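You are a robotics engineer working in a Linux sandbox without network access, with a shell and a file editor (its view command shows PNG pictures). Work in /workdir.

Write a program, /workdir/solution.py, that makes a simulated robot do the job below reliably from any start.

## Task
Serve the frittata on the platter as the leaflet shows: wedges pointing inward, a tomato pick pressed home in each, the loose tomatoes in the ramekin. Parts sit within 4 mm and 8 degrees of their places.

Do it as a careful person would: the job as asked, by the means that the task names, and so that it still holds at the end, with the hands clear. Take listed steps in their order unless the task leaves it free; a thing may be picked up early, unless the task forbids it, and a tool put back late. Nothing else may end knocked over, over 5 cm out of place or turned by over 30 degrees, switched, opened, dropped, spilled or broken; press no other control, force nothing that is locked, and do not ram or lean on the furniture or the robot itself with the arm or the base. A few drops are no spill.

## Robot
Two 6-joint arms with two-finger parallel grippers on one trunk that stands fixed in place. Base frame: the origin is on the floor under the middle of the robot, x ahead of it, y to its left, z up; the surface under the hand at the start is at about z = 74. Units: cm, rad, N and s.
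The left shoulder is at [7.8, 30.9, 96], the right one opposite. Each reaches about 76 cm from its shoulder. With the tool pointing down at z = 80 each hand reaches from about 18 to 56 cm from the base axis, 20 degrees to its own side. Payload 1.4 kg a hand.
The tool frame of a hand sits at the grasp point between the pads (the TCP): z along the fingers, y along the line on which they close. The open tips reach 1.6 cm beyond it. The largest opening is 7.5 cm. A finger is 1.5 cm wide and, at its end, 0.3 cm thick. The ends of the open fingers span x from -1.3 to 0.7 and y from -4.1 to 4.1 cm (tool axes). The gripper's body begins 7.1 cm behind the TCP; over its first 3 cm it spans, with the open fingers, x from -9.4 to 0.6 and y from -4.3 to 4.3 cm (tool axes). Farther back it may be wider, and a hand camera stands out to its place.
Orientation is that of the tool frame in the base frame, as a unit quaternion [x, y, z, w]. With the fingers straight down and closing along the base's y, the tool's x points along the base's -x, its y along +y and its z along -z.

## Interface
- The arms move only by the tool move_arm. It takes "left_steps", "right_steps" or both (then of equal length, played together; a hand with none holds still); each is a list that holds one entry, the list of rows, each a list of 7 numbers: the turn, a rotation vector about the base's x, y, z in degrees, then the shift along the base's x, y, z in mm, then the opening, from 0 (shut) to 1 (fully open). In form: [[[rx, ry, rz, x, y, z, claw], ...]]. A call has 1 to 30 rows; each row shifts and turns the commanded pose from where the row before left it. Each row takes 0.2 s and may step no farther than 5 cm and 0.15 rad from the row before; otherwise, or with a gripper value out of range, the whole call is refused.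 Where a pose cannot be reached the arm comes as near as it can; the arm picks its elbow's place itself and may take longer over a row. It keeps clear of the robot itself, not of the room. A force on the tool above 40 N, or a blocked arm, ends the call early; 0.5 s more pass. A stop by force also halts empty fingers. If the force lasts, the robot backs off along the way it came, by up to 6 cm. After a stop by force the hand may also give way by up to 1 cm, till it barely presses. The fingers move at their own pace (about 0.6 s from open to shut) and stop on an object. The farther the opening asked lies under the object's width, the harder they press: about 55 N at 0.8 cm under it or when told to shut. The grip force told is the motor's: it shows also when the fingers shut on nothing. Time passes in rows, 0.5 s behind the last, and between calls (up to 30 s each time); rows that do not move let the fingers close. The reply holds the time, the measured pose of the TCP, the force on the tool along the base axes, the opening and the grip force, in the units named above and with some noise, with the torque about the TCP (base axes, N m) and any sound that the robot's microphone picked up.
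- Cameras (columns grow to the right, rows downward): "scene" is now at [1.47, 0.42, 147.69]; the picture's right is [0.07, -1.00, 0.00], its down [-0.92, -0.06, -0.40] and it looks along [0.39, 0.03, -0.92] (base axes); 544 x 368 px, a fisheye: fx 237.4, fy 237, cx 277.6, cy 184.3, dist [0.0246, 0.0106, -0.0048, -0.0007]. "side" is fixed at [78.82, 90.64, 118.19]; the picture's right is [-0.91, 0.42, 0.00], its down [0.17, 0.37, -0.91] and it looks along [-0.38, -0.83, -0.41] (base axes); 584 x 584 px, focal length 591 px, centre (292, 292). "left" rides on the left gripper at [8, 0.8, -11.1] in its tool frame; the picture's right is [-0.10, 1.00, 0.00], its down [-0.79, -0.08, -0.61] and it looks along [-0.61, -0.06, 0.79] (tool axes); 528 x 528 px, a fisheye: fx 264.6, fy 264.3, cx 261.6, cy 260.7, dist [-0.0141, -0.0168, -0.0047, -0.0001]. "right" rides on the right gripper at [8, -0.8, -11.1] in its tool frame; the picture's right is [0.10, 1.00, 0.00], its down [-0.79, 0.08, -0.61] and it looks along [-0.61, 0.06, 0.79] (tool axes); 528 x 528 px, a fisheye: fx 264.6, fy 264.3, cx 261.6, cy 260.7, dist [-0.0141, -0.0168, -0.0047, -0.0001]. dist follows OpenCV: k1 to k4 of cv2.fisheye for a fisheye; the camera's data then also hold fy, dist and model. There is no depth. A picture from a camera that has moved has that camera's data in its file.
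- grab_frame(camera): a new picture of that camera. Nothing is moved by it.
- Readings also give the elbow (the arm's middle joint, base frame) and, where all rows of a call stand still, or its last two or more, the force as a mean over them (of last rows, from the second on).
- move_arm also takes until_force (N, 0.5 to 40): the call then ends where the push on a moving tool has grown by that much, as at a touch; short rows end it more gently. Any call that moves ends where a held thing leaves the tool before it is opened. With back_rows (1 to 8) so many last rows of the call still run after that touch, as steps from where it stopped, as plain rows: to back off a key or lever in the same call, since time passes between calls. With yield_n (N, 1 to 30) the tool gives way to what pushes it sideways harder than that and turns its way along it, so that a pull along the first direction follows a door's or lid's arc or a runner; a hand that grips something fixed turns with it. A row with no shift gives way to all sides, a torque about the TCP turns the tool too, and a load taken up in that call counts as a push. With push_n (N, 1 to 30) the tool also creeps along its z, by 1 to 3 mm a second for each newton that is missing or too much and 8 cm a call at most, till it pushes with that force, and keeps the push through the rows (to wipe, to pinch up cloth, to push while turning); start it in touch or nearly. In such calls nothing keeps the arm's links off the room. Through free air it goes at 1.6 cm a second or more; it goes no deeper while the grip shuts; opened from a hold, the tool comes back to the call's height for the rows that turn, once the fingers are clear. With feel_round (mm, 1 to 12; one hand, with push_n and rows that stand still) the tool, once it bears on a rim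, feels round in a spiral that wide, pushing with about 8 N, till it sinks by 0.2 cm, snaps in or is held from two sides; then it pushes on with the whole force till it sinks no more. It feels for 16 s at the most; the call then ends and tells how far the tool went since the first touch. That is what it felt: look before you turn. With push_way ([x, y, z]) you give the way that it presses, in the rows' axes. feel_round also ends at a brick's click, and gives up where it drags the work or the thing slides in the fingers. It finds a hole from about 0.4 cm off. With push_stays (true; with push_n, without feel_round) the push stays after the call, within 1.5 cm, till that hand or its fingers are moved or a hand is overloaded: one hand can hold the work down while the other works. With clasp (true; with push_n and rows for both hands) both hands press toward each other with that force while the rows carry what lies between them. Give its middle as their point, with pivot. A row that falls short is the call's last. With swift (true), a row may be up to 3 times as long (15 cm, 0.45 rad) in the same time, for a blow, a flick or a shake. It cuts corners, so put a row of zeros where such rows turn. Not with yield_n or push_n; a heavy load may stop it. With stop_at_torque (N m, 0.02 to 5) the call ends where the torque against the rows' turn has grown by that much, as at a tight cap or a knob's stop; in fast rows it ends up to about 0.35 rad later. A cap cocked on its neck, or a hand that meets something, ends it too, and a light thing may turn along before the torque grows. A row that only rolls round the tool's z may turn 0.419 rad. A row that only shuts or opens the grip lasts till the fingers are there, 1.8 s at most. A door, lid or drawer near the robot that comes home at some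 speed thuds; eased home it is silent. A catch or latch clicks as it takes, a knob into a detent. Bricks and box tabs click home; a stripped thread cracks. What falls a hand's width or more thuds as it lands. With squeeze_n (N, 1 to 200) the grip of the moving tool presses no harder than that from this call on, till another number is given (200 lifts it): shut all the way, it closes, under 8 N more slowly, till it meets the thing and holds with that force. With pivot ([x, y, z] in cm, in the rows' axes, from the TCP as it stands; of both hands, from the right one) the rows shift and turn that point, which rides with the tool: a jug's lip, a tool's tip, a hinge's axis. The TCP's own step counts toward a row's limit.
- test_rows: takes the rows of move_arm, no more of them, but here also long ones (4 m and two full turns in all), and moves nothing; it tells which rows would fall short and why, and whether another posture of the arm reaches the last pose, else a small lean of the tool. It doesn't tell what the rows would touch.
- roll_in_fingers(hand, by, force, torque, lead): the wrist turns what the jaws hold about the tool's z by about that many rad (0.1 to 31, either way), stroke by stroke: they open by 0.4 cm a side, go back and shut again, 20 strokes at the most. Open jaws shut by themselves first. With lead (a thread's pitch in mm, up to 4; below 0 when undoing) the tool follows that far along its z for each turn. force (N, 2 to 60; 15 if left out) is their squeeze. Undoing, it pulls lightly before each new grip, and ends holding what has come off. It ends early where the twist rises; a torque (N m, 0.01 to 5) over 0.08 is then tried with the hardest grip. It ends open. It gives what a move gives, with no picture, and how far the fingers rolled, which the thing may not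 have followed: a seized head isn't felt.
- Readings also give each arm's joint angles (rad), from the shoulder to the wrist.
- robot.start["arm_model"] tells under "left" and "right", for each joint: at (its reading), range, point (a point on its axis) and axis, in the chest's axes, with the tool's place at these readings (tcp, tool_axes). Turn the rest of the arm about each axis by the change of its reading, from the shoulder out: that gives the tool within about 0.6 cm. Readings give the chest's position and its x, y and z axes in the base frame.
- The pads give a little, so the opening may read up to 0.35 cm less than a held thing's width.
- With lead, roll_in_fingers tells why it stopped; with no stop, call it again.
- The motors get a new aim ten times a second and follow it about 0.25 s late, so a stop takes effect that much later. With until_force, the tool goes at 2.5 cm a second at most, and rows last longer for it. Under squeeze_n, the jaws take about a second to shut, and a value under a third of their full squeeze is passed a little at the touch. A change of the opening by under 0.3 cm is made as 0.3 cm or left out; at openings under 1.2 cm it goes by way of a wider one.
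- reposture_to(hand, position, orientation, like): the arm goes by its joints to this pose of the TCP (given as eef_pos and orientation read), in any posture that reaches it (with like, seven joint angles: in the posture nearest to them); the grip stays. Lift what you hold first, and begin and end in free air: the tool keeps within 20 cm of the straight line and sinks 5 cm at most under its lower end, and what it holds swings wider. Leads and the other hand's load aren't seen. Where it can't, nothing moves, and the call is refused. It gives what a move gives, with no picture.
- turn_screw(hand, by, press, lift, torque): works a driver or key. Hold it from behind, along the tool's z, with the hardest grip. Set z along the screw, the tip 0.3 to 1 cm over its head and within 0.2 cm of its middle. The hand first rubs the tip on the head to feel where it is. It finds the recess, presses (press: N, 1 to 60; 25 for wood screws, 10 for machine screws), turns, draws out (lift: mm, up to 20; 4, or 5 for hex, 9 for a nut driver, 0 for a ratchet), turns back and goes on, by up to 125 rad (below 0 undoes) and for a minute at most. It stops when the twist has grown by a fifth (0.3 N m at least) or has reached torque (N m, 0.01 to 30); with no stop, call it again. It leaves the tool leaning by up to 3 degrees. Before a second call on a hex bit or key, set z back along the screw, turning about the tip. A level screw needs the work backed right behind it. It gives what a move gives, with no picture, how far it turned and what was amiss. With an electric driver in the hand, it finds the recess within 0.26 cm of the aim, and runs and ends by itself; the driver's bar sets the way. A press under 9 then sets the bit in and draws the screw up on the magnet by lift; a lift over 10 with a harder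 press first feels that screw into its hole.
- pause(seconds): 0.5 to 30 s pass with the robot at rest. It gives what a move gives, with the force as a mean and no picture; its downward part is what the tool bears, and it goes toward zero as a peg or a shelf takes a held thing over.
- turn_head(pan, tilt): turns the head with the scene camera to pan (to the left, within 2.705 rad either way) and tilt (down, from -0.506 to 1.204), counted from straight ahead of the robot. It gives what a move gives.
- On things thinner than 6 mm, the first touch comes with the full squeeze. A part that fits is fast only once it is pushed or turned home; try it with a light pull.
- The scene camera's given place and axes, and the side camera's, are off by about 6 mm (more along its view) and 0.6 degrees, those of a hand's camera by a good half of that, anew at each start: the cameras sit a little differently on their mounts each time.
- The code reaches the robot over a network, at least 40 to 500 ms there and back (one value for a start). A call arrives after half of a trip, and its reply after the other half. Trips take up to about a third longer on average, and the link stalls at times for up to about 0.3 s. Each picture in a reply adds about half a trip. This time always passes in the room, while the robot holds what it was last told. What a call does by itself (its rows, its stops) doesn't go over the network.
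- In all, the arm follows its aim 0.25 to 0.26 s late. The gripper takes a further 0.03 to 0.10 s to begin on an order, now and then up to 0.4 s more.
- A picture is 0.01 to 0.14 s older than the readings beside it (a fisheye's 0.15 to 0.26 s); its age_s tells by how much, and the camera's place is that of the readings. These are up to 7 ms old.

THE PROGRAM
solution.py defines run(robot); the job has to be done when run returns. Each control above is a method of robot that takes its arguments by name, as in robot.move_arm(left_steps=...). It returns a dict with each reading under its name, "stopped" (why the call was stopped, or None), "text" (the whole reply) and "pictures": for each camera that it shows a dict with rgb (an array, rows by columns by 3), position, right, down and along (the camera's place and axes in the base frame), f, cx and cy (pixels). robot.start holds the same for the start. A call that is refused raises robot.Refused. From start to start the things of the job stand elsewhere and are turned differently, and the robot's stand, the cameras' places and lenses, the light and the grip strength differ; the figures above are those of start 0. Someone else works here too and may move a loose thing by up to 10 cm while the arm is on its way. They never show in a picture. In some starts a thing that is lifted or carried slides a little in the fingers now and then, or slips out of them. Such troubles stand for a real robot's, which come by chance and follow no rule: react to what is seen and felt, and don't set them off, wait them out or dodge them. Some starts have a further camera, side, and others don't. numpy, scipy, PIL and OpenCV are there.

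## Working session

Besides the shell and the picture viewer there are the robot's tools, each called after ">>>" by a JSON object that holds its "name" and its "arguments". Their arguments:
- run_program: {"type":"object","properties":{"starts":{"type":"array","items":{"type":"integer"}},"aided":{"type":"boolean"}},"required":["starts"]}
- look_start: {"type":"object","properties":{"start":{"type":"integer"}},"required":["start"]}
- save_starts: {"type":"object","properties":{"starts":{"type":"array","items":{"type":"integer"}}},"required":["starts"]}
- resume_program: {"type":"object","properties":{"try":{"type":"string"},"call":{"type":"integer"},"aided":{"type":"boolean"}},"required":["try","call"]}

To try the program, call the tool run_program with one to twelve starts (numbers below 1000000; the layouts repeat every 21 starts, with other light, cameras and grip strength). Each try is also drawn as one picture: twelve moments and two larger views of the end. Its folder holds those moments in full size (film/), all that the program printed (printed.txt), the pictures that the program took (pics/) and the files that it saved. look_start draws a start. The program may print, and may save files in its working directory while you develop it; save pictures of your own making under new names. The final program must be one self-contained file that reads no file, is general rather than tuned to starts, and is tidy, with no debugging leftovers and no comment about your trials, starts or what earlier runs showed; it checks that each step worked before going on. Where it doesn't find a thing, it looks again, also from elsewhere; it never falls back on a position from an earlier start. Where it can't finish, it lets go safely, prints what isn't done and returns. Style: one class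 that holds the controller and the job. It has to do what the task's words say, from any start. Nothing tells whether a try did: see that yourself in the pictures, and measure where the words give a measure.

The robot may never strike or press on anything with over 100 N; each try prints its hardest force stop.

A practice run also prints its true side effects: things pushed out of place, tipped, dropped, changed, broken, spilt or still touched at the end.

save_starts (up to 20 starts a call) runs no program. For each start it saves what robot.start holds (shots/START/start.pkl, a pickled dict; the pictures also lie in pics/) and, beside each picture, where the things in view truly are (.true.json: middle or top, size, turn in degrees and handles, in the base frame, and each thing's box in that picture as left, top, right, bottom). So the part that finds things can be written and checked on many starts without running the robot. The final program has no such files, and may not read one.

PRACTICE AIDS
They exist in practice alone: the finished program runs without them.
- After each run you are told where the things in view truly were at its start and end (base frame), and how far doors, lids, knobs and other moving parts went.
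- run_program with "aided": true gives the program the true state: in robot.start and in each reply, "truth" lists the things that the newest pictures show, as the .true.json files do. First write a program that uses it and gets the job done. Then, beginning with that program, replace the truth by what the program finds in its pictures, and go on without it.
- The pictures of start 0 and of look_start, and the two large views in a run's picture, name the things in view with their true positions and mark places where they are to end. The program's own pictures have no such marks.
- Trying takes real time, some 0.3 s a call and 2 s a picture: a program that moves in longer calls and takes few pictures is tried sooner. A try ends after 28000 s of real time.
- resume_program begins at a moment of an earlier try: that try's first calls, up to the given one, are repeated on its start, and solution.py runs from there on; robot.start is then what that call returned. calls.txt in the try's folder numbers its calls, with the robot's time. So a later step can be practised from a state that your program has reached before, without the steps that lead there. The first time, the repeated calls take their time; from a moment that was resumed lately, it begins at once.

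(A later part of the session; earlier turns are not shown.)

View /workdir/runs/002_start1/pics/000_scene.png

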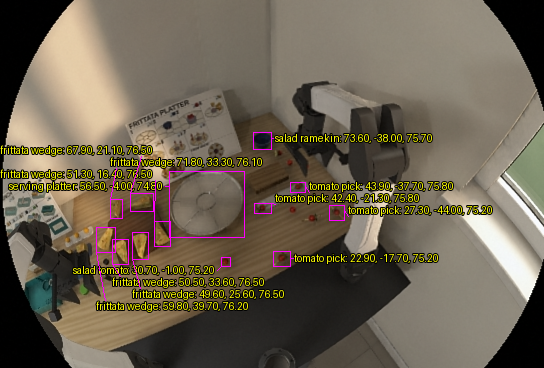

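View /workdir/runs/002_start1/pics/000_side.png

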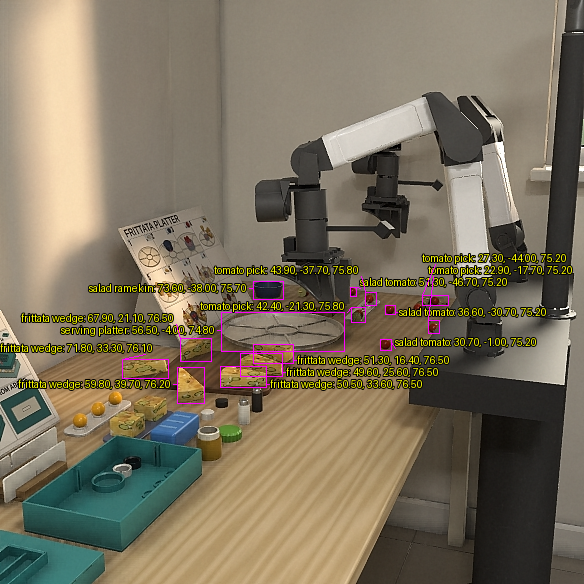

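```bash
cd /workdir; mkdir -p v; cat > tl.py <<'E'
import sys,cv2,numpy as np
def crop(f,x0,y0,x1,y1,s,out):
    im=cv2.imread(f)[y0:y1,x0:x1]
    cv2.imwrite(out,cv2.resize(im,None,fx=s,fy=s,interpolation=cv2.INTER_CUBIC))
def sheet(fs,cols,out,w=None,labels=None):
    ims=[cv2.imread(f) if isinstance(f,str) else f for f in fs]
    if w: ims=[cv2.resize(i,(w,int(i.shape[0]*w/i.shape[1])),interpolation=cv2.INTER_AREA if w<i.shape[1] else cv2.INTER_CUBIC) for i in ims]
    H=max(i.shape[0] for i in ims);W=max(i.shape[1] for i in ims)
    rows=(len(ims)+cols-1)//cols
    S=np.zeros((rows*H,cols*W,3),np.uint8)
    for k,i in enumerate(ims):
        r,c=divmod(k,cols);S[r*H:r*H+i.shape[0],c*W:c*W+i.shape[1]]=i
        if labels: cv2.putText(S,str(labels[k]),(c*W+4,r*H+16),0,0.55,(0,255,0),2)
    cv2.imwrite(out,S)
E
python3 -c "
from tl import *
crop('shots/0/pics/000_scene.png',150,10,440,215,5,'v/a.png')
sheet(['shots/%d/pics/000_scene.png'%i for i in range(12)],3,'v/b.png',labels=list(range(12)))
import glob,json
for i in range(20):
    T={}
    for f in glob.glob('shots/%d/pics/*true.json'%i):
        for t in json.load(open(f))['things']:
            T[(t['name'],tuple(t['centre']))]=t
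    print(i)
    for n in sorted(set(k[0] for k in T)):
        print('  ',n,[T[k]['size'] for k in T if k[0]==n][0],[(*k[1],int(T[k]['yaw']),int(T[k]['tilt'])) for k in T if k[0]==n])
"
```

```text
0
   frittata wedge [8.8, 5.1, 2.6] [(59.6, 46.8, 75.3, -39, 0), (36.0, 16.8, 75.3, 3, 0), (47.2, 22.0, 76.5, 0, 0), (44.1, 40.5, 76.5, 3, 0), (60.4, 30.0, 76.5, 180, 0), (50.1, 31.3, 76.5, 103, 0)]
   salad ramekin [8.6, 8.6, 3.4] [(66.4, -20.9, 75.7, -93, 0)]
   salad tomato [2.4, 2.4, 2.4] [(32.6, 2.7, 75.2, 36, 0), (58.1, -42.7, 75.2, -22, 0), (44.0, -23.8, 75.8, 71, 31), (34.3, -22.5, 75.2, -154, 0)]
   serving platter [29.4, 29.4, 1.6] [(56.5, 1.0, 74.8, -90, 0)]
   tomato pick [2.7, 2.7, 7.6] [(36.0, -4.1, 75.2, 122, 105), (74.5, -30.0, 75.2, -27, 105), (31.9, -41.7, 75.2, -117, 105), (45.3, -43.2, 75.2, 87, 105)]
1
   frittata wedge [8.8, 5.1, 2.6] [(50.5, 33.6, 76.5, 8, 0), (49.6, 25.6, 76.5, -11, 0), (51.3, 16.4, 76.5, 179, 0), (59.8, 39.7, 76.2, 131, 12), (71.8, 33.3, 76.1, 3, 10), (67.9, 21.1, 76.5, -93, 0)]
   salad ramekin [8.6, 8.6, 3.4] [(73.6, -38.0, 75.7, -157, 0)]
   salad tomato [2.4, 2.4, 2.4] [(56.6, -42.0, 75.2, -119, 0), (36.6, -30.7, 75.2, 75, 0), (51.3, -46.7, 75.2, 21, 0), (30.7, -1.0, 75.2, 15, 0)]
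   serving platter [29.4, 29.4, 1.6] [(56.5, -4.0, 74.8, -90, 0)]
   tomato pick [2.7, 2.7, 7.6] [(22.9, -17.7, 75.2, 100, 105), (43.9, -37.7, 75.8, 100, 100), (27.3, -44.0, 75.2, -165, 105), (42.4, -21.3, 75.8, 165, 76)]
2
   frittata wedge [8.8, 5.1, 2.6] [(34.8, 4.1, 75.3, -66, 0), (70.5, 20.3, 75.3, -116, 0), (37.9, 18.9, 75.3, 81, 0), (48.8, 20.1, 76.5, 90, 0), (59.8, 13.7, 76.5, 155, 0), (58.0, 37.5, 75.3, 154, 0)]
   salad ramekin [8.6, 8.6, 3.4] [(72.1, -37.5, 75.7, 57, 0)]
   salad tomato [2.4, 2.4, 2.4] [(38.9, -13.2, 75.2, -94, 0), (34.1, -28.8, 75.2, -178, 0), (63.5, -49.9, 75.2, 36, 0), (33.1, -34.7, 75.2, -100, 0)]
   serving platter [29.4, 29.4, 1.6] [(56.5, -9.0, 74.8, -90, 0)]
   tomato pick [2.7, 2.7, 7.6] [(47.6, -40.4, 75.2, -85, 105), (66.9, -27.8, 75.2, -75, 105), (30.7, -48.4, 75.2, -165, 105), (39.2, -26.3, 75.2, 79, 105)]
3
   frittata wedge [8.8, 5.1, 2.6] [(61.3, 35.7, 75.3, -2, 0), (49.3, 14.6, 76.5, 86, 0), (35.6, 0.4, 75.3, 44, 0), (64.6, 26.6, 76.4, 8, 15), (58.4, 18.7, 76.5, 177, 0), (59.7, 10.2, 76.5, 1, 0)]
   salad ramekin [8.6, 8.6, 3.4] [(66.8, -31.3, 75.7, 22, 0)]
   salad tomato [2.4, 2.4, 2.4] [(35.2, -18.5, 75.2, -147, 0), (65.6, -40.6, 75.2, 116, 0), (57.0, -49.5, 75.2, -106, 0), (33.7, -29.5, 75.2, -131, 0)]
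   serving platter [29.4, 29.4, 1.6] [(56.5, -9.0, 74.8, -90, 0)]
   tomato pick [2.7, 2.7, 7.6] [(26.4, -23.6, 75.2, -107, 105), (47.7, -27.2, 75.5, 17, 109), (47.7, -49.7, 75.2, 148, 105), (38.9, -12.7, 75.5, -174, 83)]
4
   frittata wedge [8.8, 5.1, 2.6] [(37.0, 13.1, 75.3, 121, 0), (57.5, 31.0, 76.5, -98, 0), (47.2, 12.0, 76.5, 0, 0), (39.2, 29.2, 76.1, 4, 10), (60.4, 20.0, 76.5, 180, 0), (70.3, 25.9, 75.3, -112, 0)]
   salad ramekin [8.6, 8.6, 3.4] [(71.7, -39.6, 75.7, -31, 0)]
   salad tomato [2.4, 2.4, 2.4] [(29.1, -45.5, 75.2, -138, 0), (31.2, -36.1, 75.2, 56, 0), (43.0, -54.4, 75.2, -12, 0), (37.2, -30.3, 75.2, -44, 0)]
   serving platter [29.4, 29.4, 1.6] [(56.5, -9.0, 74.8, -90, 0)]
   tomato pick [2.7, 2.7, 7.6] [(61.1, -50.6, 75.2, -87, 105), (39.5, -40.2, 75.2, -140, 94), (52.6, -46.0, 75.2, -8, 105), (33.4, -9.2, 75.2, -34, 105)]
5
   frittata wedge [8.8, 5.1, 2.6] [(47.2, 38.0, 76.5, 0, 0), (36.1, 23.5, 75.3, 51, 0), (47.2, 22.0, 76.5, 0, 0), (60.4, 38.0, 76.5, 180, 0), (64.0, 27.4, 76.5, -51, 0), (61.8, 45.2, 75.3, -179, 0)]
   salad ramekin [8.6, 8.6, 3.4] [(77.3, -28.3, 75.7, -153, 0)]
   salad tomato [2.4, 2.4, 2.4] [(38.4, -24.9, 75.2, -147, 0), (56.9, -44.7, 75.2, 55, 0), (51.2, -44.2, 75.2, 123, 0), (58.3, -35.8, 75.2, -34, 0)]
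   serving platter [29.4, 29.4, 1.6] [(56.5, 1.0, 74.8, -90, 0)]
   tomato pick [2.7, 2.7, 7.6] [(34.9, -16.7, 75.2, -117, 105), (27.6, -28.5, 75.2, 80, 105), (53.0, -14.1, 76.5, -85, 50), (35.7, 2.0, 75.2, 141, 105)]
6
   frittata wedge [8.8, 5.1, 2.6] [(45.0, 35.8, 76.5, 23, 0), (68.3, 35.8, 76.0, -150, 10), (47.2, 17.0, 76.5, 0, 0), (36.0, 10.8, 75.3, 57, 0), (58.7, 22.3, 76.5, -42, 0), (55.1, 43.6, 75.3, -84, 0)]
   salad ramekin [8.6, 8.6, 3.4] [(66.6, -25.5, 75.7, -89, 0)]
   salad tomato [2.4, 2.4, 2.4] [(46.1, -49.6, 75.2, 153, 0), (44.8, -37.2, 75.8, -167, 0), (38.4, -11.1, 75.2, 162, 0), (37.4, -15.9, 75.2, -18, 0)]
   serving platter [29.4, 29.4, 1.6] [(56.5, -4.0, 74.8, -90, 0)]
   tomato pick [2.7, 2.7, 7.6] [(45.7, -31.4, 75.8, -65, 73), (29.7, -23.6, 75.2, 108, 105), (67.3, -36.3, 75.2, 94, 105), (34.2, -30.3, 75.2, 156, 105)]
7
   frittata wedge [8.8, 5.1, 2.6] [(44.4, 24.1, 76.5, 12, 0), (47.9, 31.6, 76.5, 1, 0), (35.2, 8.6, 75.3, 97, 0), (60.4, 45.3, 76.1, 95, 11), (68.9, 34.7, 75.7, 103, 19), (57.7, 31.5, 76.5, 98, 0)]
   salad ramekin [8.6, 8.6, 3.4] [(73.6, -24.0, 75.7, -45, 0)]
   salad tomato [2.4, 2.4, 2.4] [(26.1, -14.7, 75.2, 135, 0), (61.1, -40.3, 75.2, -101, 0), (56.3, -38.2, 75.2, 57, 0), (27.7, -22.7, 75.2, -67, 0)]
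   serving platter [29.4, 29.4, 1.6] [(56.7, 2.2, 74.8, -89, 0)]
   tomato pick [2.7, 2.7, 7.6] [(35.8, -40.6, 75.2, 123, 105), (29.7, -33.1, 75.2, -115, 105), (36.7, -7.1, 75.2, -49, 105), (47.7, -27.5, 75.2, -30, 94)]
8
   frittata wedge [8.8, 5.1, 2.6] [(48.0, 38.1, 76.5, 9, 0), (49.3, 30.2, 76.5, 9, 0), (36.4, 25.4, 75.3, 8, 0), (61.9, 45.6, 75.7, -172, 24), (66.2, 37.0, 76.5, -152, 0), (64.1, 25.8, 76.5, -44, 0)]
   salad ramekin [8.6, 8.6, 3.4] [(64.9, -22.4, 75.7, -86, 0)]
   salad tomato [2.4, 2.4, 2.4] [(39.2, -34.0, 75.2, 94, 0), (39.2, -44.2, 75.2, 157, 0), (67.8, -33.1, 75.2, -81, 0), (51.1, -45.5, 75.2, 84, 0)]
   serving platter [29.4, 29.4, 1.6] [(56.5, 1.0, 74.8, -90, 0)]
   tomato pick [2.7, 2.7, 7.6] [(47.6, -26.8, 75.2, -47, 94), (54.7, -38.4, 75.2, -2, 105), (32.6, -36.8, 75.2, -25, 105), (31.4, -5.6, 75.2, -14, 105)]
9
   frittata wedge [8.8, 5.1, 2.6] [(34.9, 17.6, 75.3, -108, 0), (41.8, 33.2, 76.5, -146, 16), (34.6, 1.8, 75.3, -101, 0), (53.2, 47.4, 76.3, 18, 13), (61.8, 30.2, 76.5, -20, 0), (65.3, 40.0, 76.7, 25, 19)]
   salad ramekin [8.6, 8.6, 3.4] [(66.0, -19.8, 75.7, -97, 0)]
   salad tomato [2.4, 2.4, 2.4] [(37.9, -25.2, 75.2, 88, 145), (57.6, -42.0, 75.2, -28, 0), (39.4, -7.8, 75.2, 35, 0), (24.1, -28.0, 75.2, -171, 0)]
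   serving platter [29.4, 29.4, 1.6] [(57.6, 2.3, 74.8, -90, 0)]
   tomato pick [2.7, 2.7, 7.6] [(36.4, -16.3, 75.2, -137, 105), (32.0, -31.8, 75.2, -177, 105), (41.0, -43.9, 75.2, -152, 105), (60.6, -30.6, 75.2, 89, 105)]
10
   frittata wedge [8.8, 5.1, 2.6] [(53.8, 38.5, 76.5, 165, 0), (34.8, 12.2, 75.3, 7, 0), (33.6, -0.1, 75.3, 20, 0), (38.5, 30.8, 75.3, 88, 0), (68.4, 40.1, 76.3, 29, 14), (56.4, 27.1, 76.5, -161, 0)]
   salad ramekin [8.6, 8.6, 3.4] [(80.8, -26.6, 75.7, 169, 0)]
   salad tomato [2.4, 2.4, 2.4] [(36.3, -20.1, 75.2, 81, 0), (22.0, -28.3, 75.2, -154, 0), (34.2, -28.8, 75.2, -122, 0), (66.4, -16.5, 75.2, -63, 0)]
   serving platter [29.4, 29.4, 1.6] [(56.5, 1.0, 74.8, -90, 0)]
   tomato pick [2.7, 2.7, 7.6] [(66.7, -36.4, 75.2, 99, 105), (52.5, -41.5, 75.2, -77, 105), (47.5, -21.6, 75.2, -47, 94), (64.4, -23.2, 75.2, 67, 105)]
11
   frittata wedge [8.8, 5.1, 2.6] [(51.1, 49.6, 76.5, -94, 0), (46.9, 34.3, 76.5, 0, 0), (36.5, 8.5, 75.3, 105, 0), (60.4, 38.9, 76.5, -115, 0), (69.2, 45.0, 75.3, -91, 0), (34.5, 21.7, 75.3, -40, 0)]
   salad ramekin [8.6, 8.6, 3.4] [(66.8, -22.4, 75.7, 82, 0)]
   salad tomato [2.4, 2.4, 2.4] [(67.4, -12.9, 75.2, 47, 0), (24.9, -5.7, 75.2, -22, 0), (38.7, -14.8, 75.2, -151, 0), (35.5, -23.4, 75.2, -96, 0)]
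   serving platter [29.4, 29.4, 1.6] [(56.5, 6.0, 74.8, -90, 0)]
   tomato pick [2.7, 2.7, 7.6] [(43.6, -36.0, 75.2, -66, 105), (48.6, -18.9, 75.2, -9, 95), (65.5, -33.4, 75.2, -37, 105), (55.4, -30.2, 75.2, 176, 105)]
12
   frittata wedge [8.8, 5.1, 2.6] [(51.9, 35.5, 76.5, -9, 0), (72.8, 27.1, 75.7, -132, 21), (34.5, 2.0, 75.3, -77, 0), (41.4, 32.0, 75.3, 58, 0), (63.9, 38.7, 76.1, -131, 13), (67.5, 18.4, 76.7, -1, 20)]
   salad ramekin [8.6, 8.6, 3.4] [(70.9, -38.5, 75.7, -26, 0)]
   salad tomato [2.4, 2.4, 2.4] [(55.5, -49.1, 75.2, 81, 0), (48.6, -24.4, 75.2, 100, 95), (38.0, -23.0, 75.2, -82, 0), (30.3, -25.1, 75.2, -41, 0)]
   serving platter [29.4, 29.4, 1.6] [(56.5, -4.0, 74.8, -90, 0)]
   tomato pick [2.7, 2.7, 7.6] [(46.2, -40.6, 75.8, 38, 96), (47.4, -29.4, 75.2, -113, 95), (33.4, -8.6, 75.2, -147, 105), (31.5, -16.9, 75.2, 49, 105)]
13
   frittata wedge [8.8, 5.1, 2.6] [(63.1, 47.5, 75.3, -91, 0), (47.4, 31.9, 76.5, -166, 0), (47.2, 22.0, 76.5, 0, 0), (54.8, 44.7, 76.0, -68, 9), (60.4, 30.0, 76.5, 180, 0), (34.7, 18.5, 75.3, 22, 0)]
   salad ramekin [8.6, 8.6, 3.4] [(67.0, -22.5, 75.7, -90, 0)]
   salad tomato [2.4, 2.4, 2.4] [(32.6, -25.6, 75.2, 88, 0), (35.2, -17.2, 75.2, 16, 0), (38.9, -28.2, 75.2, -42, 0), (66.3, -32.6, 75.2, -107, 0)]
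   serving platter [29.4, 29.4, 1.6] [(56.5, 1.0, 74.8, -90, 0)]
   tomato pick [2.7, 2.7, 7.6] [(49.0, -16.7, 75.2, 46, 105), (78.8, -30.1, 75.2, 36, 105), (53.1, -43.3, 75.2, 27, 105), (63.7, -39.4, 75.2, 139, 105)]
14
   frittata wedge [8.8, 5.1, 2.6] [(38.8, 37.8, 75.4, 21, 90), (50.4, 37.0, 76.5, 105, 0), (39.4, 19.0, 75.7, -73, 21), (61.0, 43.3, 75.3, -97, 0), (52.6, 26.0, 76.5, 27, 0), (68.5, 14.2, 75.7, -149, 20)]
   salad ramekin [8.6, 8.6, 3.4] [(65.9, -27.2, 75.7, -92, 0)]
   salad tomato [2.4, 2.4, 2.4] [(58.6, -40.3, 75.2, 179, 0), (25.7, -38.7, 75.2, 178, 0), (27.9, -25.3, 75.2, -99, 0), (36.7, -18.5, 75.2, 8, 0)]
   serving platter [29.4, 29.4, 1.6] [(56.5, -4.0, 74.8, -90, 0)]
   tomato pick [2.7, 2.7, 7.6] [(43.6, -29.5, 75.8, 71, 96), (56.0, -46.6, 75.2, -156, 105), (40.0, -41.9, 75.2, -81, 105), (63.7, -36.4, 75.2, -172, 105)]
15
   frittata wedge [8.8, 5.1, 2.6] [(59.0, 44.6, 75.9, -63, 9), (51.4, 29.6, 76.5, 1, 0), (36.5, 23.1, 75.3, 87, 0), (70.9, 37.3, 76.3, -67, 15), (62.5, 23.8, 76.5, -56, 0), (34.1, 12.0, 75.3, -51, 0)]
   salad ramekin [8.6, 8.6, 3.4] [(66.2, -25.4, 75.7, 25, 0)]
   salad tomato [2.4, 2.4, 2.4] [(36.0, -10.7, 75.2, -97, 0), (37.3, -1.3, 75.2, -86, 0), (53.1, -42.1, 75.2, 105, 0), (58.0, -40.8, 75.2, -163, 0)]
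   serving platter [29.4, 29.4, 1.6] [(56.5, 1.0, 74.8, -90, 0)]
   tomato pick [2.7, 2.7, 7.6] [(49.9, -13.5, 75.6, 45, 82), (68.9, -38.0, 75.2, 66, 105), (34.8, -29.5, 75.2, 130, 105), (39.3, -24.8, 75.2, -166, 94)]
16
   frittata wedge [8.8, 5.1, 2.6] [(54.3, 39.8, 75.4, -151, 90), (38.3, 25.4, 75.3, 95, 0), (33.8, 9.2, 75.3, -1, 0), (68.2, 25.8, 76.5, -73, 21), (62.1, 42.5, 75.3, -88, 0), (63.0, 16.5, 76.5, -177, 0)]
   salad ramekin [8.6, 8.6, 3.4] [(67.7, -25.4, 75.7, -174, 0)]
   salad tomato [2.4, 2.4, 2.4] [(65.4, -33.3, 75.2, -99, 0), (73.8, -33.8, 75.2, 43, 0), (46.8, -28.2, 75.8, 82, 0), (33.9, -33.6, 75.2, 12, 0)]
   serving platter [29.4, 29.4, 1.6] [(56.5, -4.0, 74.8, -90, 0)]
   tomato pick [2.7, 2.7, 7.6] [(43.2, -46.2, 75.2, 79, 95), (25.7, -41.4, 75.2, 36, 105), (28.5, -12.2, 75.2, -48, 105), (53.5, -43.1, 75.2, 59, 105)]
17
   frittata wedge [8.8, 5.1, 2.6] [(48.6, 39.7, 76.5, -160, 0), (37.5, 32.1, 75.3, -96, 0), (35.4, 17.4, 75.3, -42, 0), (47.5, 28.6, 76.5, 16, 0), (64.7, 23.9, 76.5, 72, 0), (63.8, 45.0, 75.3, 146, 0)]
   salad ramekin [8.6, 8.6, 3.4] [(66.6, -21.4, 75.7, 148, 0)]
   salad tomato [2.4, 2.4, 2.4] [(30.2, -17.5, 75.2, -161, 0), (36.8, -1.6, 75.2, 53, 0), (58.7, -36.5, 75.2, 55, 0), (73.6, -35.2, 75.2, 63, 0)]
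   serving platter [29.4, 29.4, 1.6] [(56.5, 1.0, 74.8, -90, 0)]
   tomato pick [2.7, 2.7, 7.6] [(34.8, 6.6, 75.2, 38, 105), (47.7, -33.3, 75.2, 62, 94), (45.9, -27.5, 75.8, -87, 96), (39.0, -19.6, 75.2, 157, 94)]
18
   frittata wedge [8.8, 5.1, 2.6] [(44.9, 40.5, 76.5, -99, 0), (34.8, 18.4, 75.3, 12, 0), (42.5, 28.7, 76.5, -41, 0), (60.4, 45.8, 75.3, -153, 0), (54.9, 30.9, 76.5, 91, 0), (60.4, 22.0, 76.5, 180, 0)]
   salad ramekin [8.6, 8.6, 3.4] [(68.8, -23.0, 75.7, -91, 0)]
   salad tomato [2.4, 2.4, 2.4] [(36.9, -35.8, 75.2, -111, 0), (29.2, -19.8, 75.2, 104, 0), (76.4, -23.9, 75.2, 176, 0), (34.7, -14.5, 75.2, 100, 0)]
   serving platter [29.4, 29.4, 1.6] [(56.5, 1.0, 74.8, -90, 0)]
   tomato pick [2.7, 2.7, 7.6] [(55.1, -38.1, 75.2, -97, 105), (64.7, -35.3, 75.2, -121, 105), (48.2, -43.4, 75.2, 14, 105), (35.7, -1.2, 75.2, 166, 105)]
19
   frittata wedge [8.8, 5.1, 2.6] [(54.9, 53.0, 75.6, -150, 17), (36.9, 41.6, 75.3, -71, 0), (36.1, 10.9, 75.3, 90, 0), (45.8, 27.6, 76.5, 114, 0), (34.5, 26.7, 75.3, -43, 0), (64.6, 28.2, 76.5, 169, 0)]
   salad ramekin [8.6, 8.6, 3.4] [(78.4, -20.6, 75.7, 88, 0)]
   salad tomato [2.4, 2.4, 2.4] [(63.3, -33.9, 75.2, 96, 0), (36.3, -26.4, 75.2, -129, 0), (37.0, -14.5, 75.2, 33, 0), (57.4, -33.6, 75.2, 88, 0)]
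   serving platter [29.4, 29.4, 1.6] [(56.5, 6.0, 74.8, -90, 0)]
   tomato pick [2.7, 2.7, 7.6] [(65.9, -13.5, 75.2, 153, 105), (30.8, -36.1, 75.2, -11, 105), (36.1, 2.1, 75.2, 167, 105), (24.5, -13.2, 75.2, -67, 105)]
```

View /workdir/v/a.png

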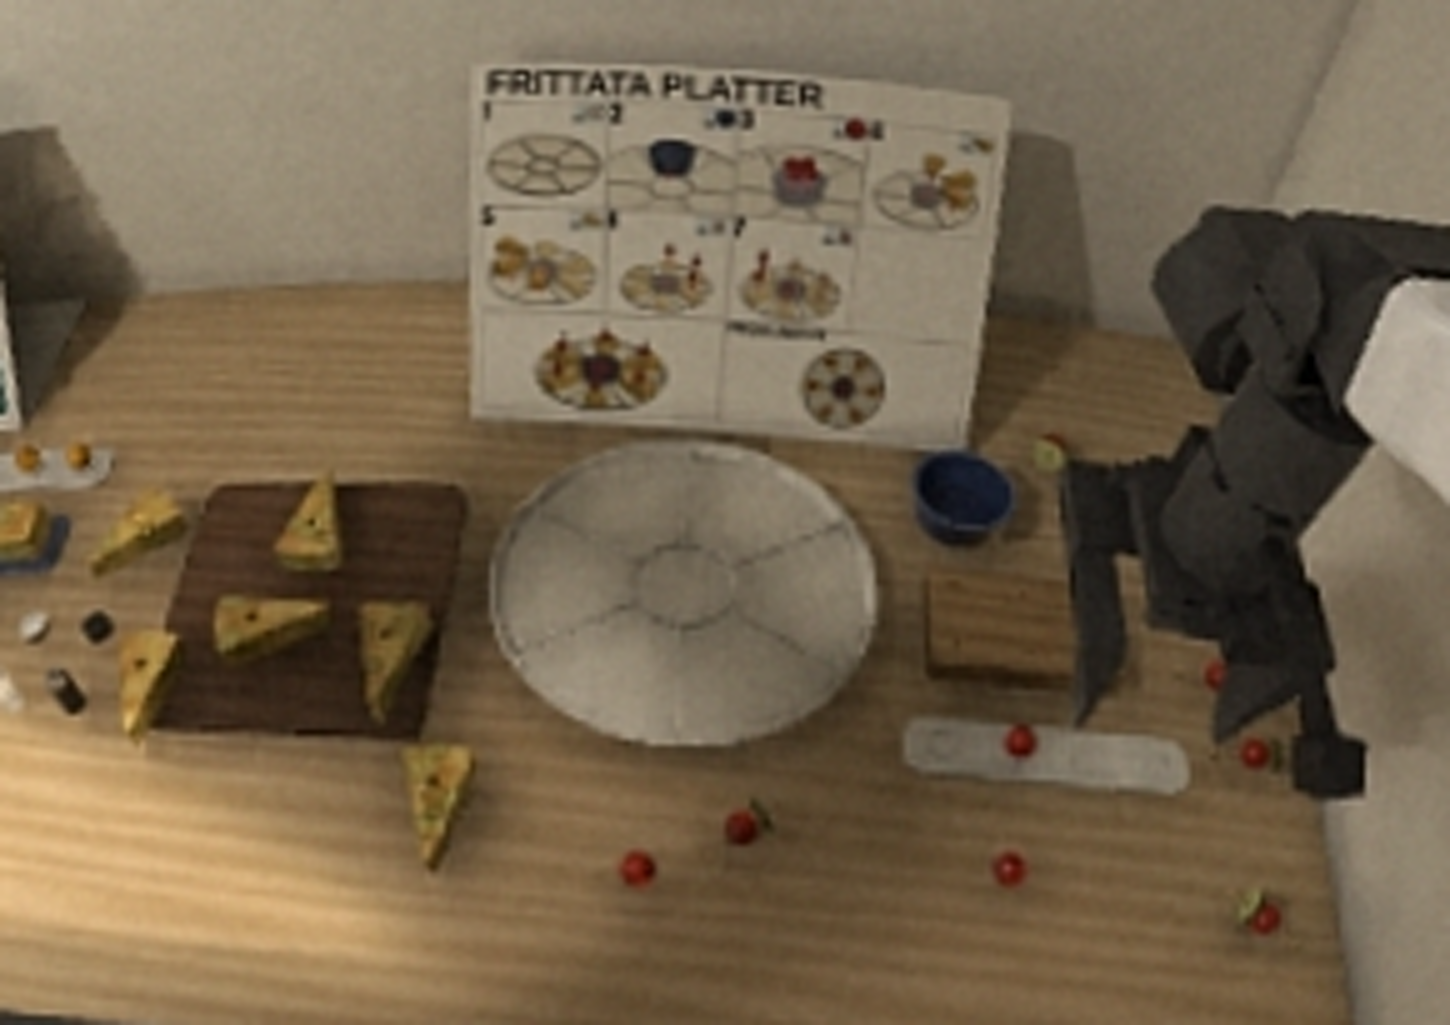

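View /workdir/v/b.png

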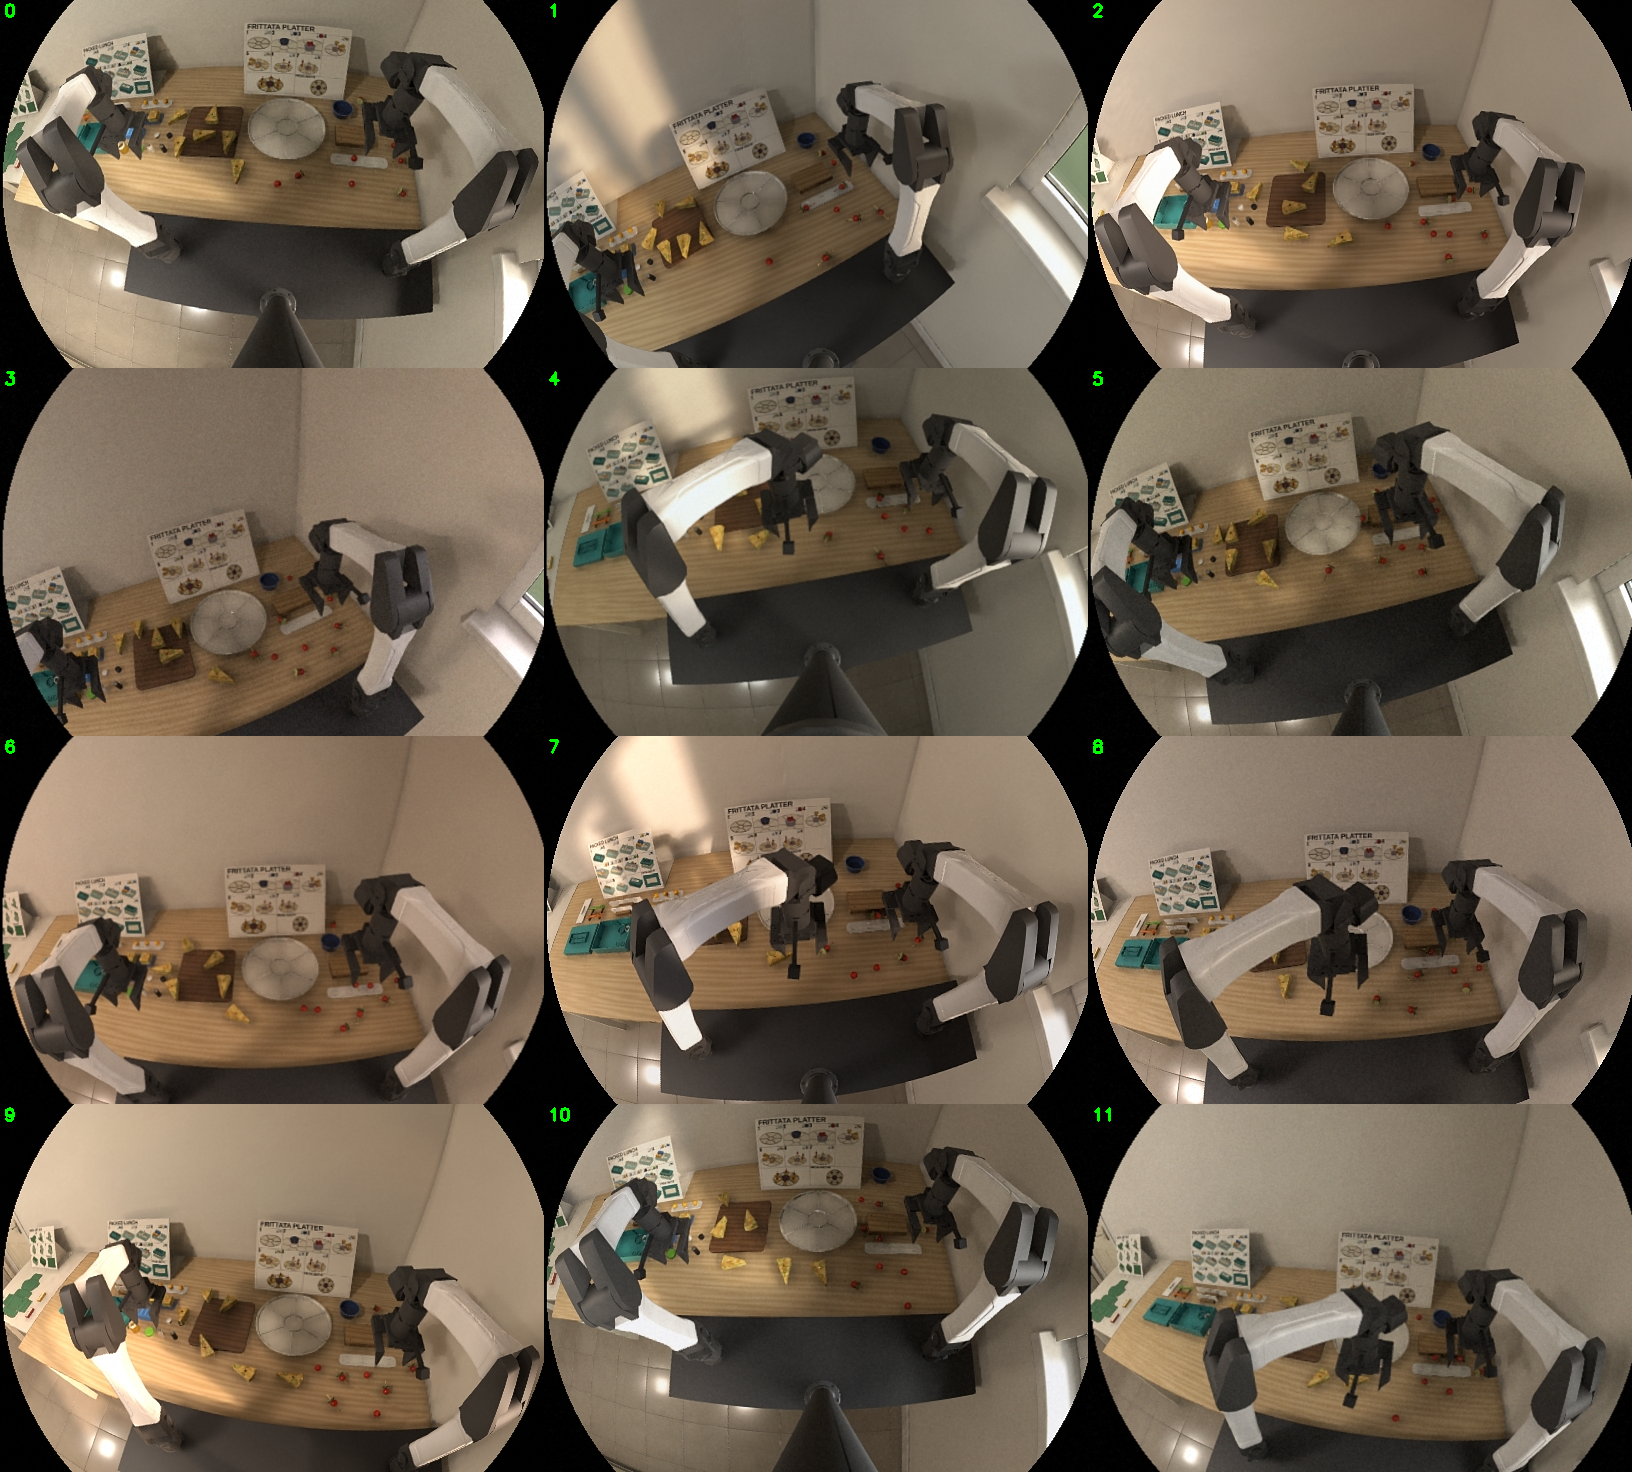

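```bash
cd /workdir; python3 -c "
from tl import *
crop('shots/0/pics/000_right.png',60,80,528,400,3,'v/a.png')
crop('shots/0/pics/000_side.png',0,180,480,584,3,'v/b.png')
"
```

```text
(no output)
```

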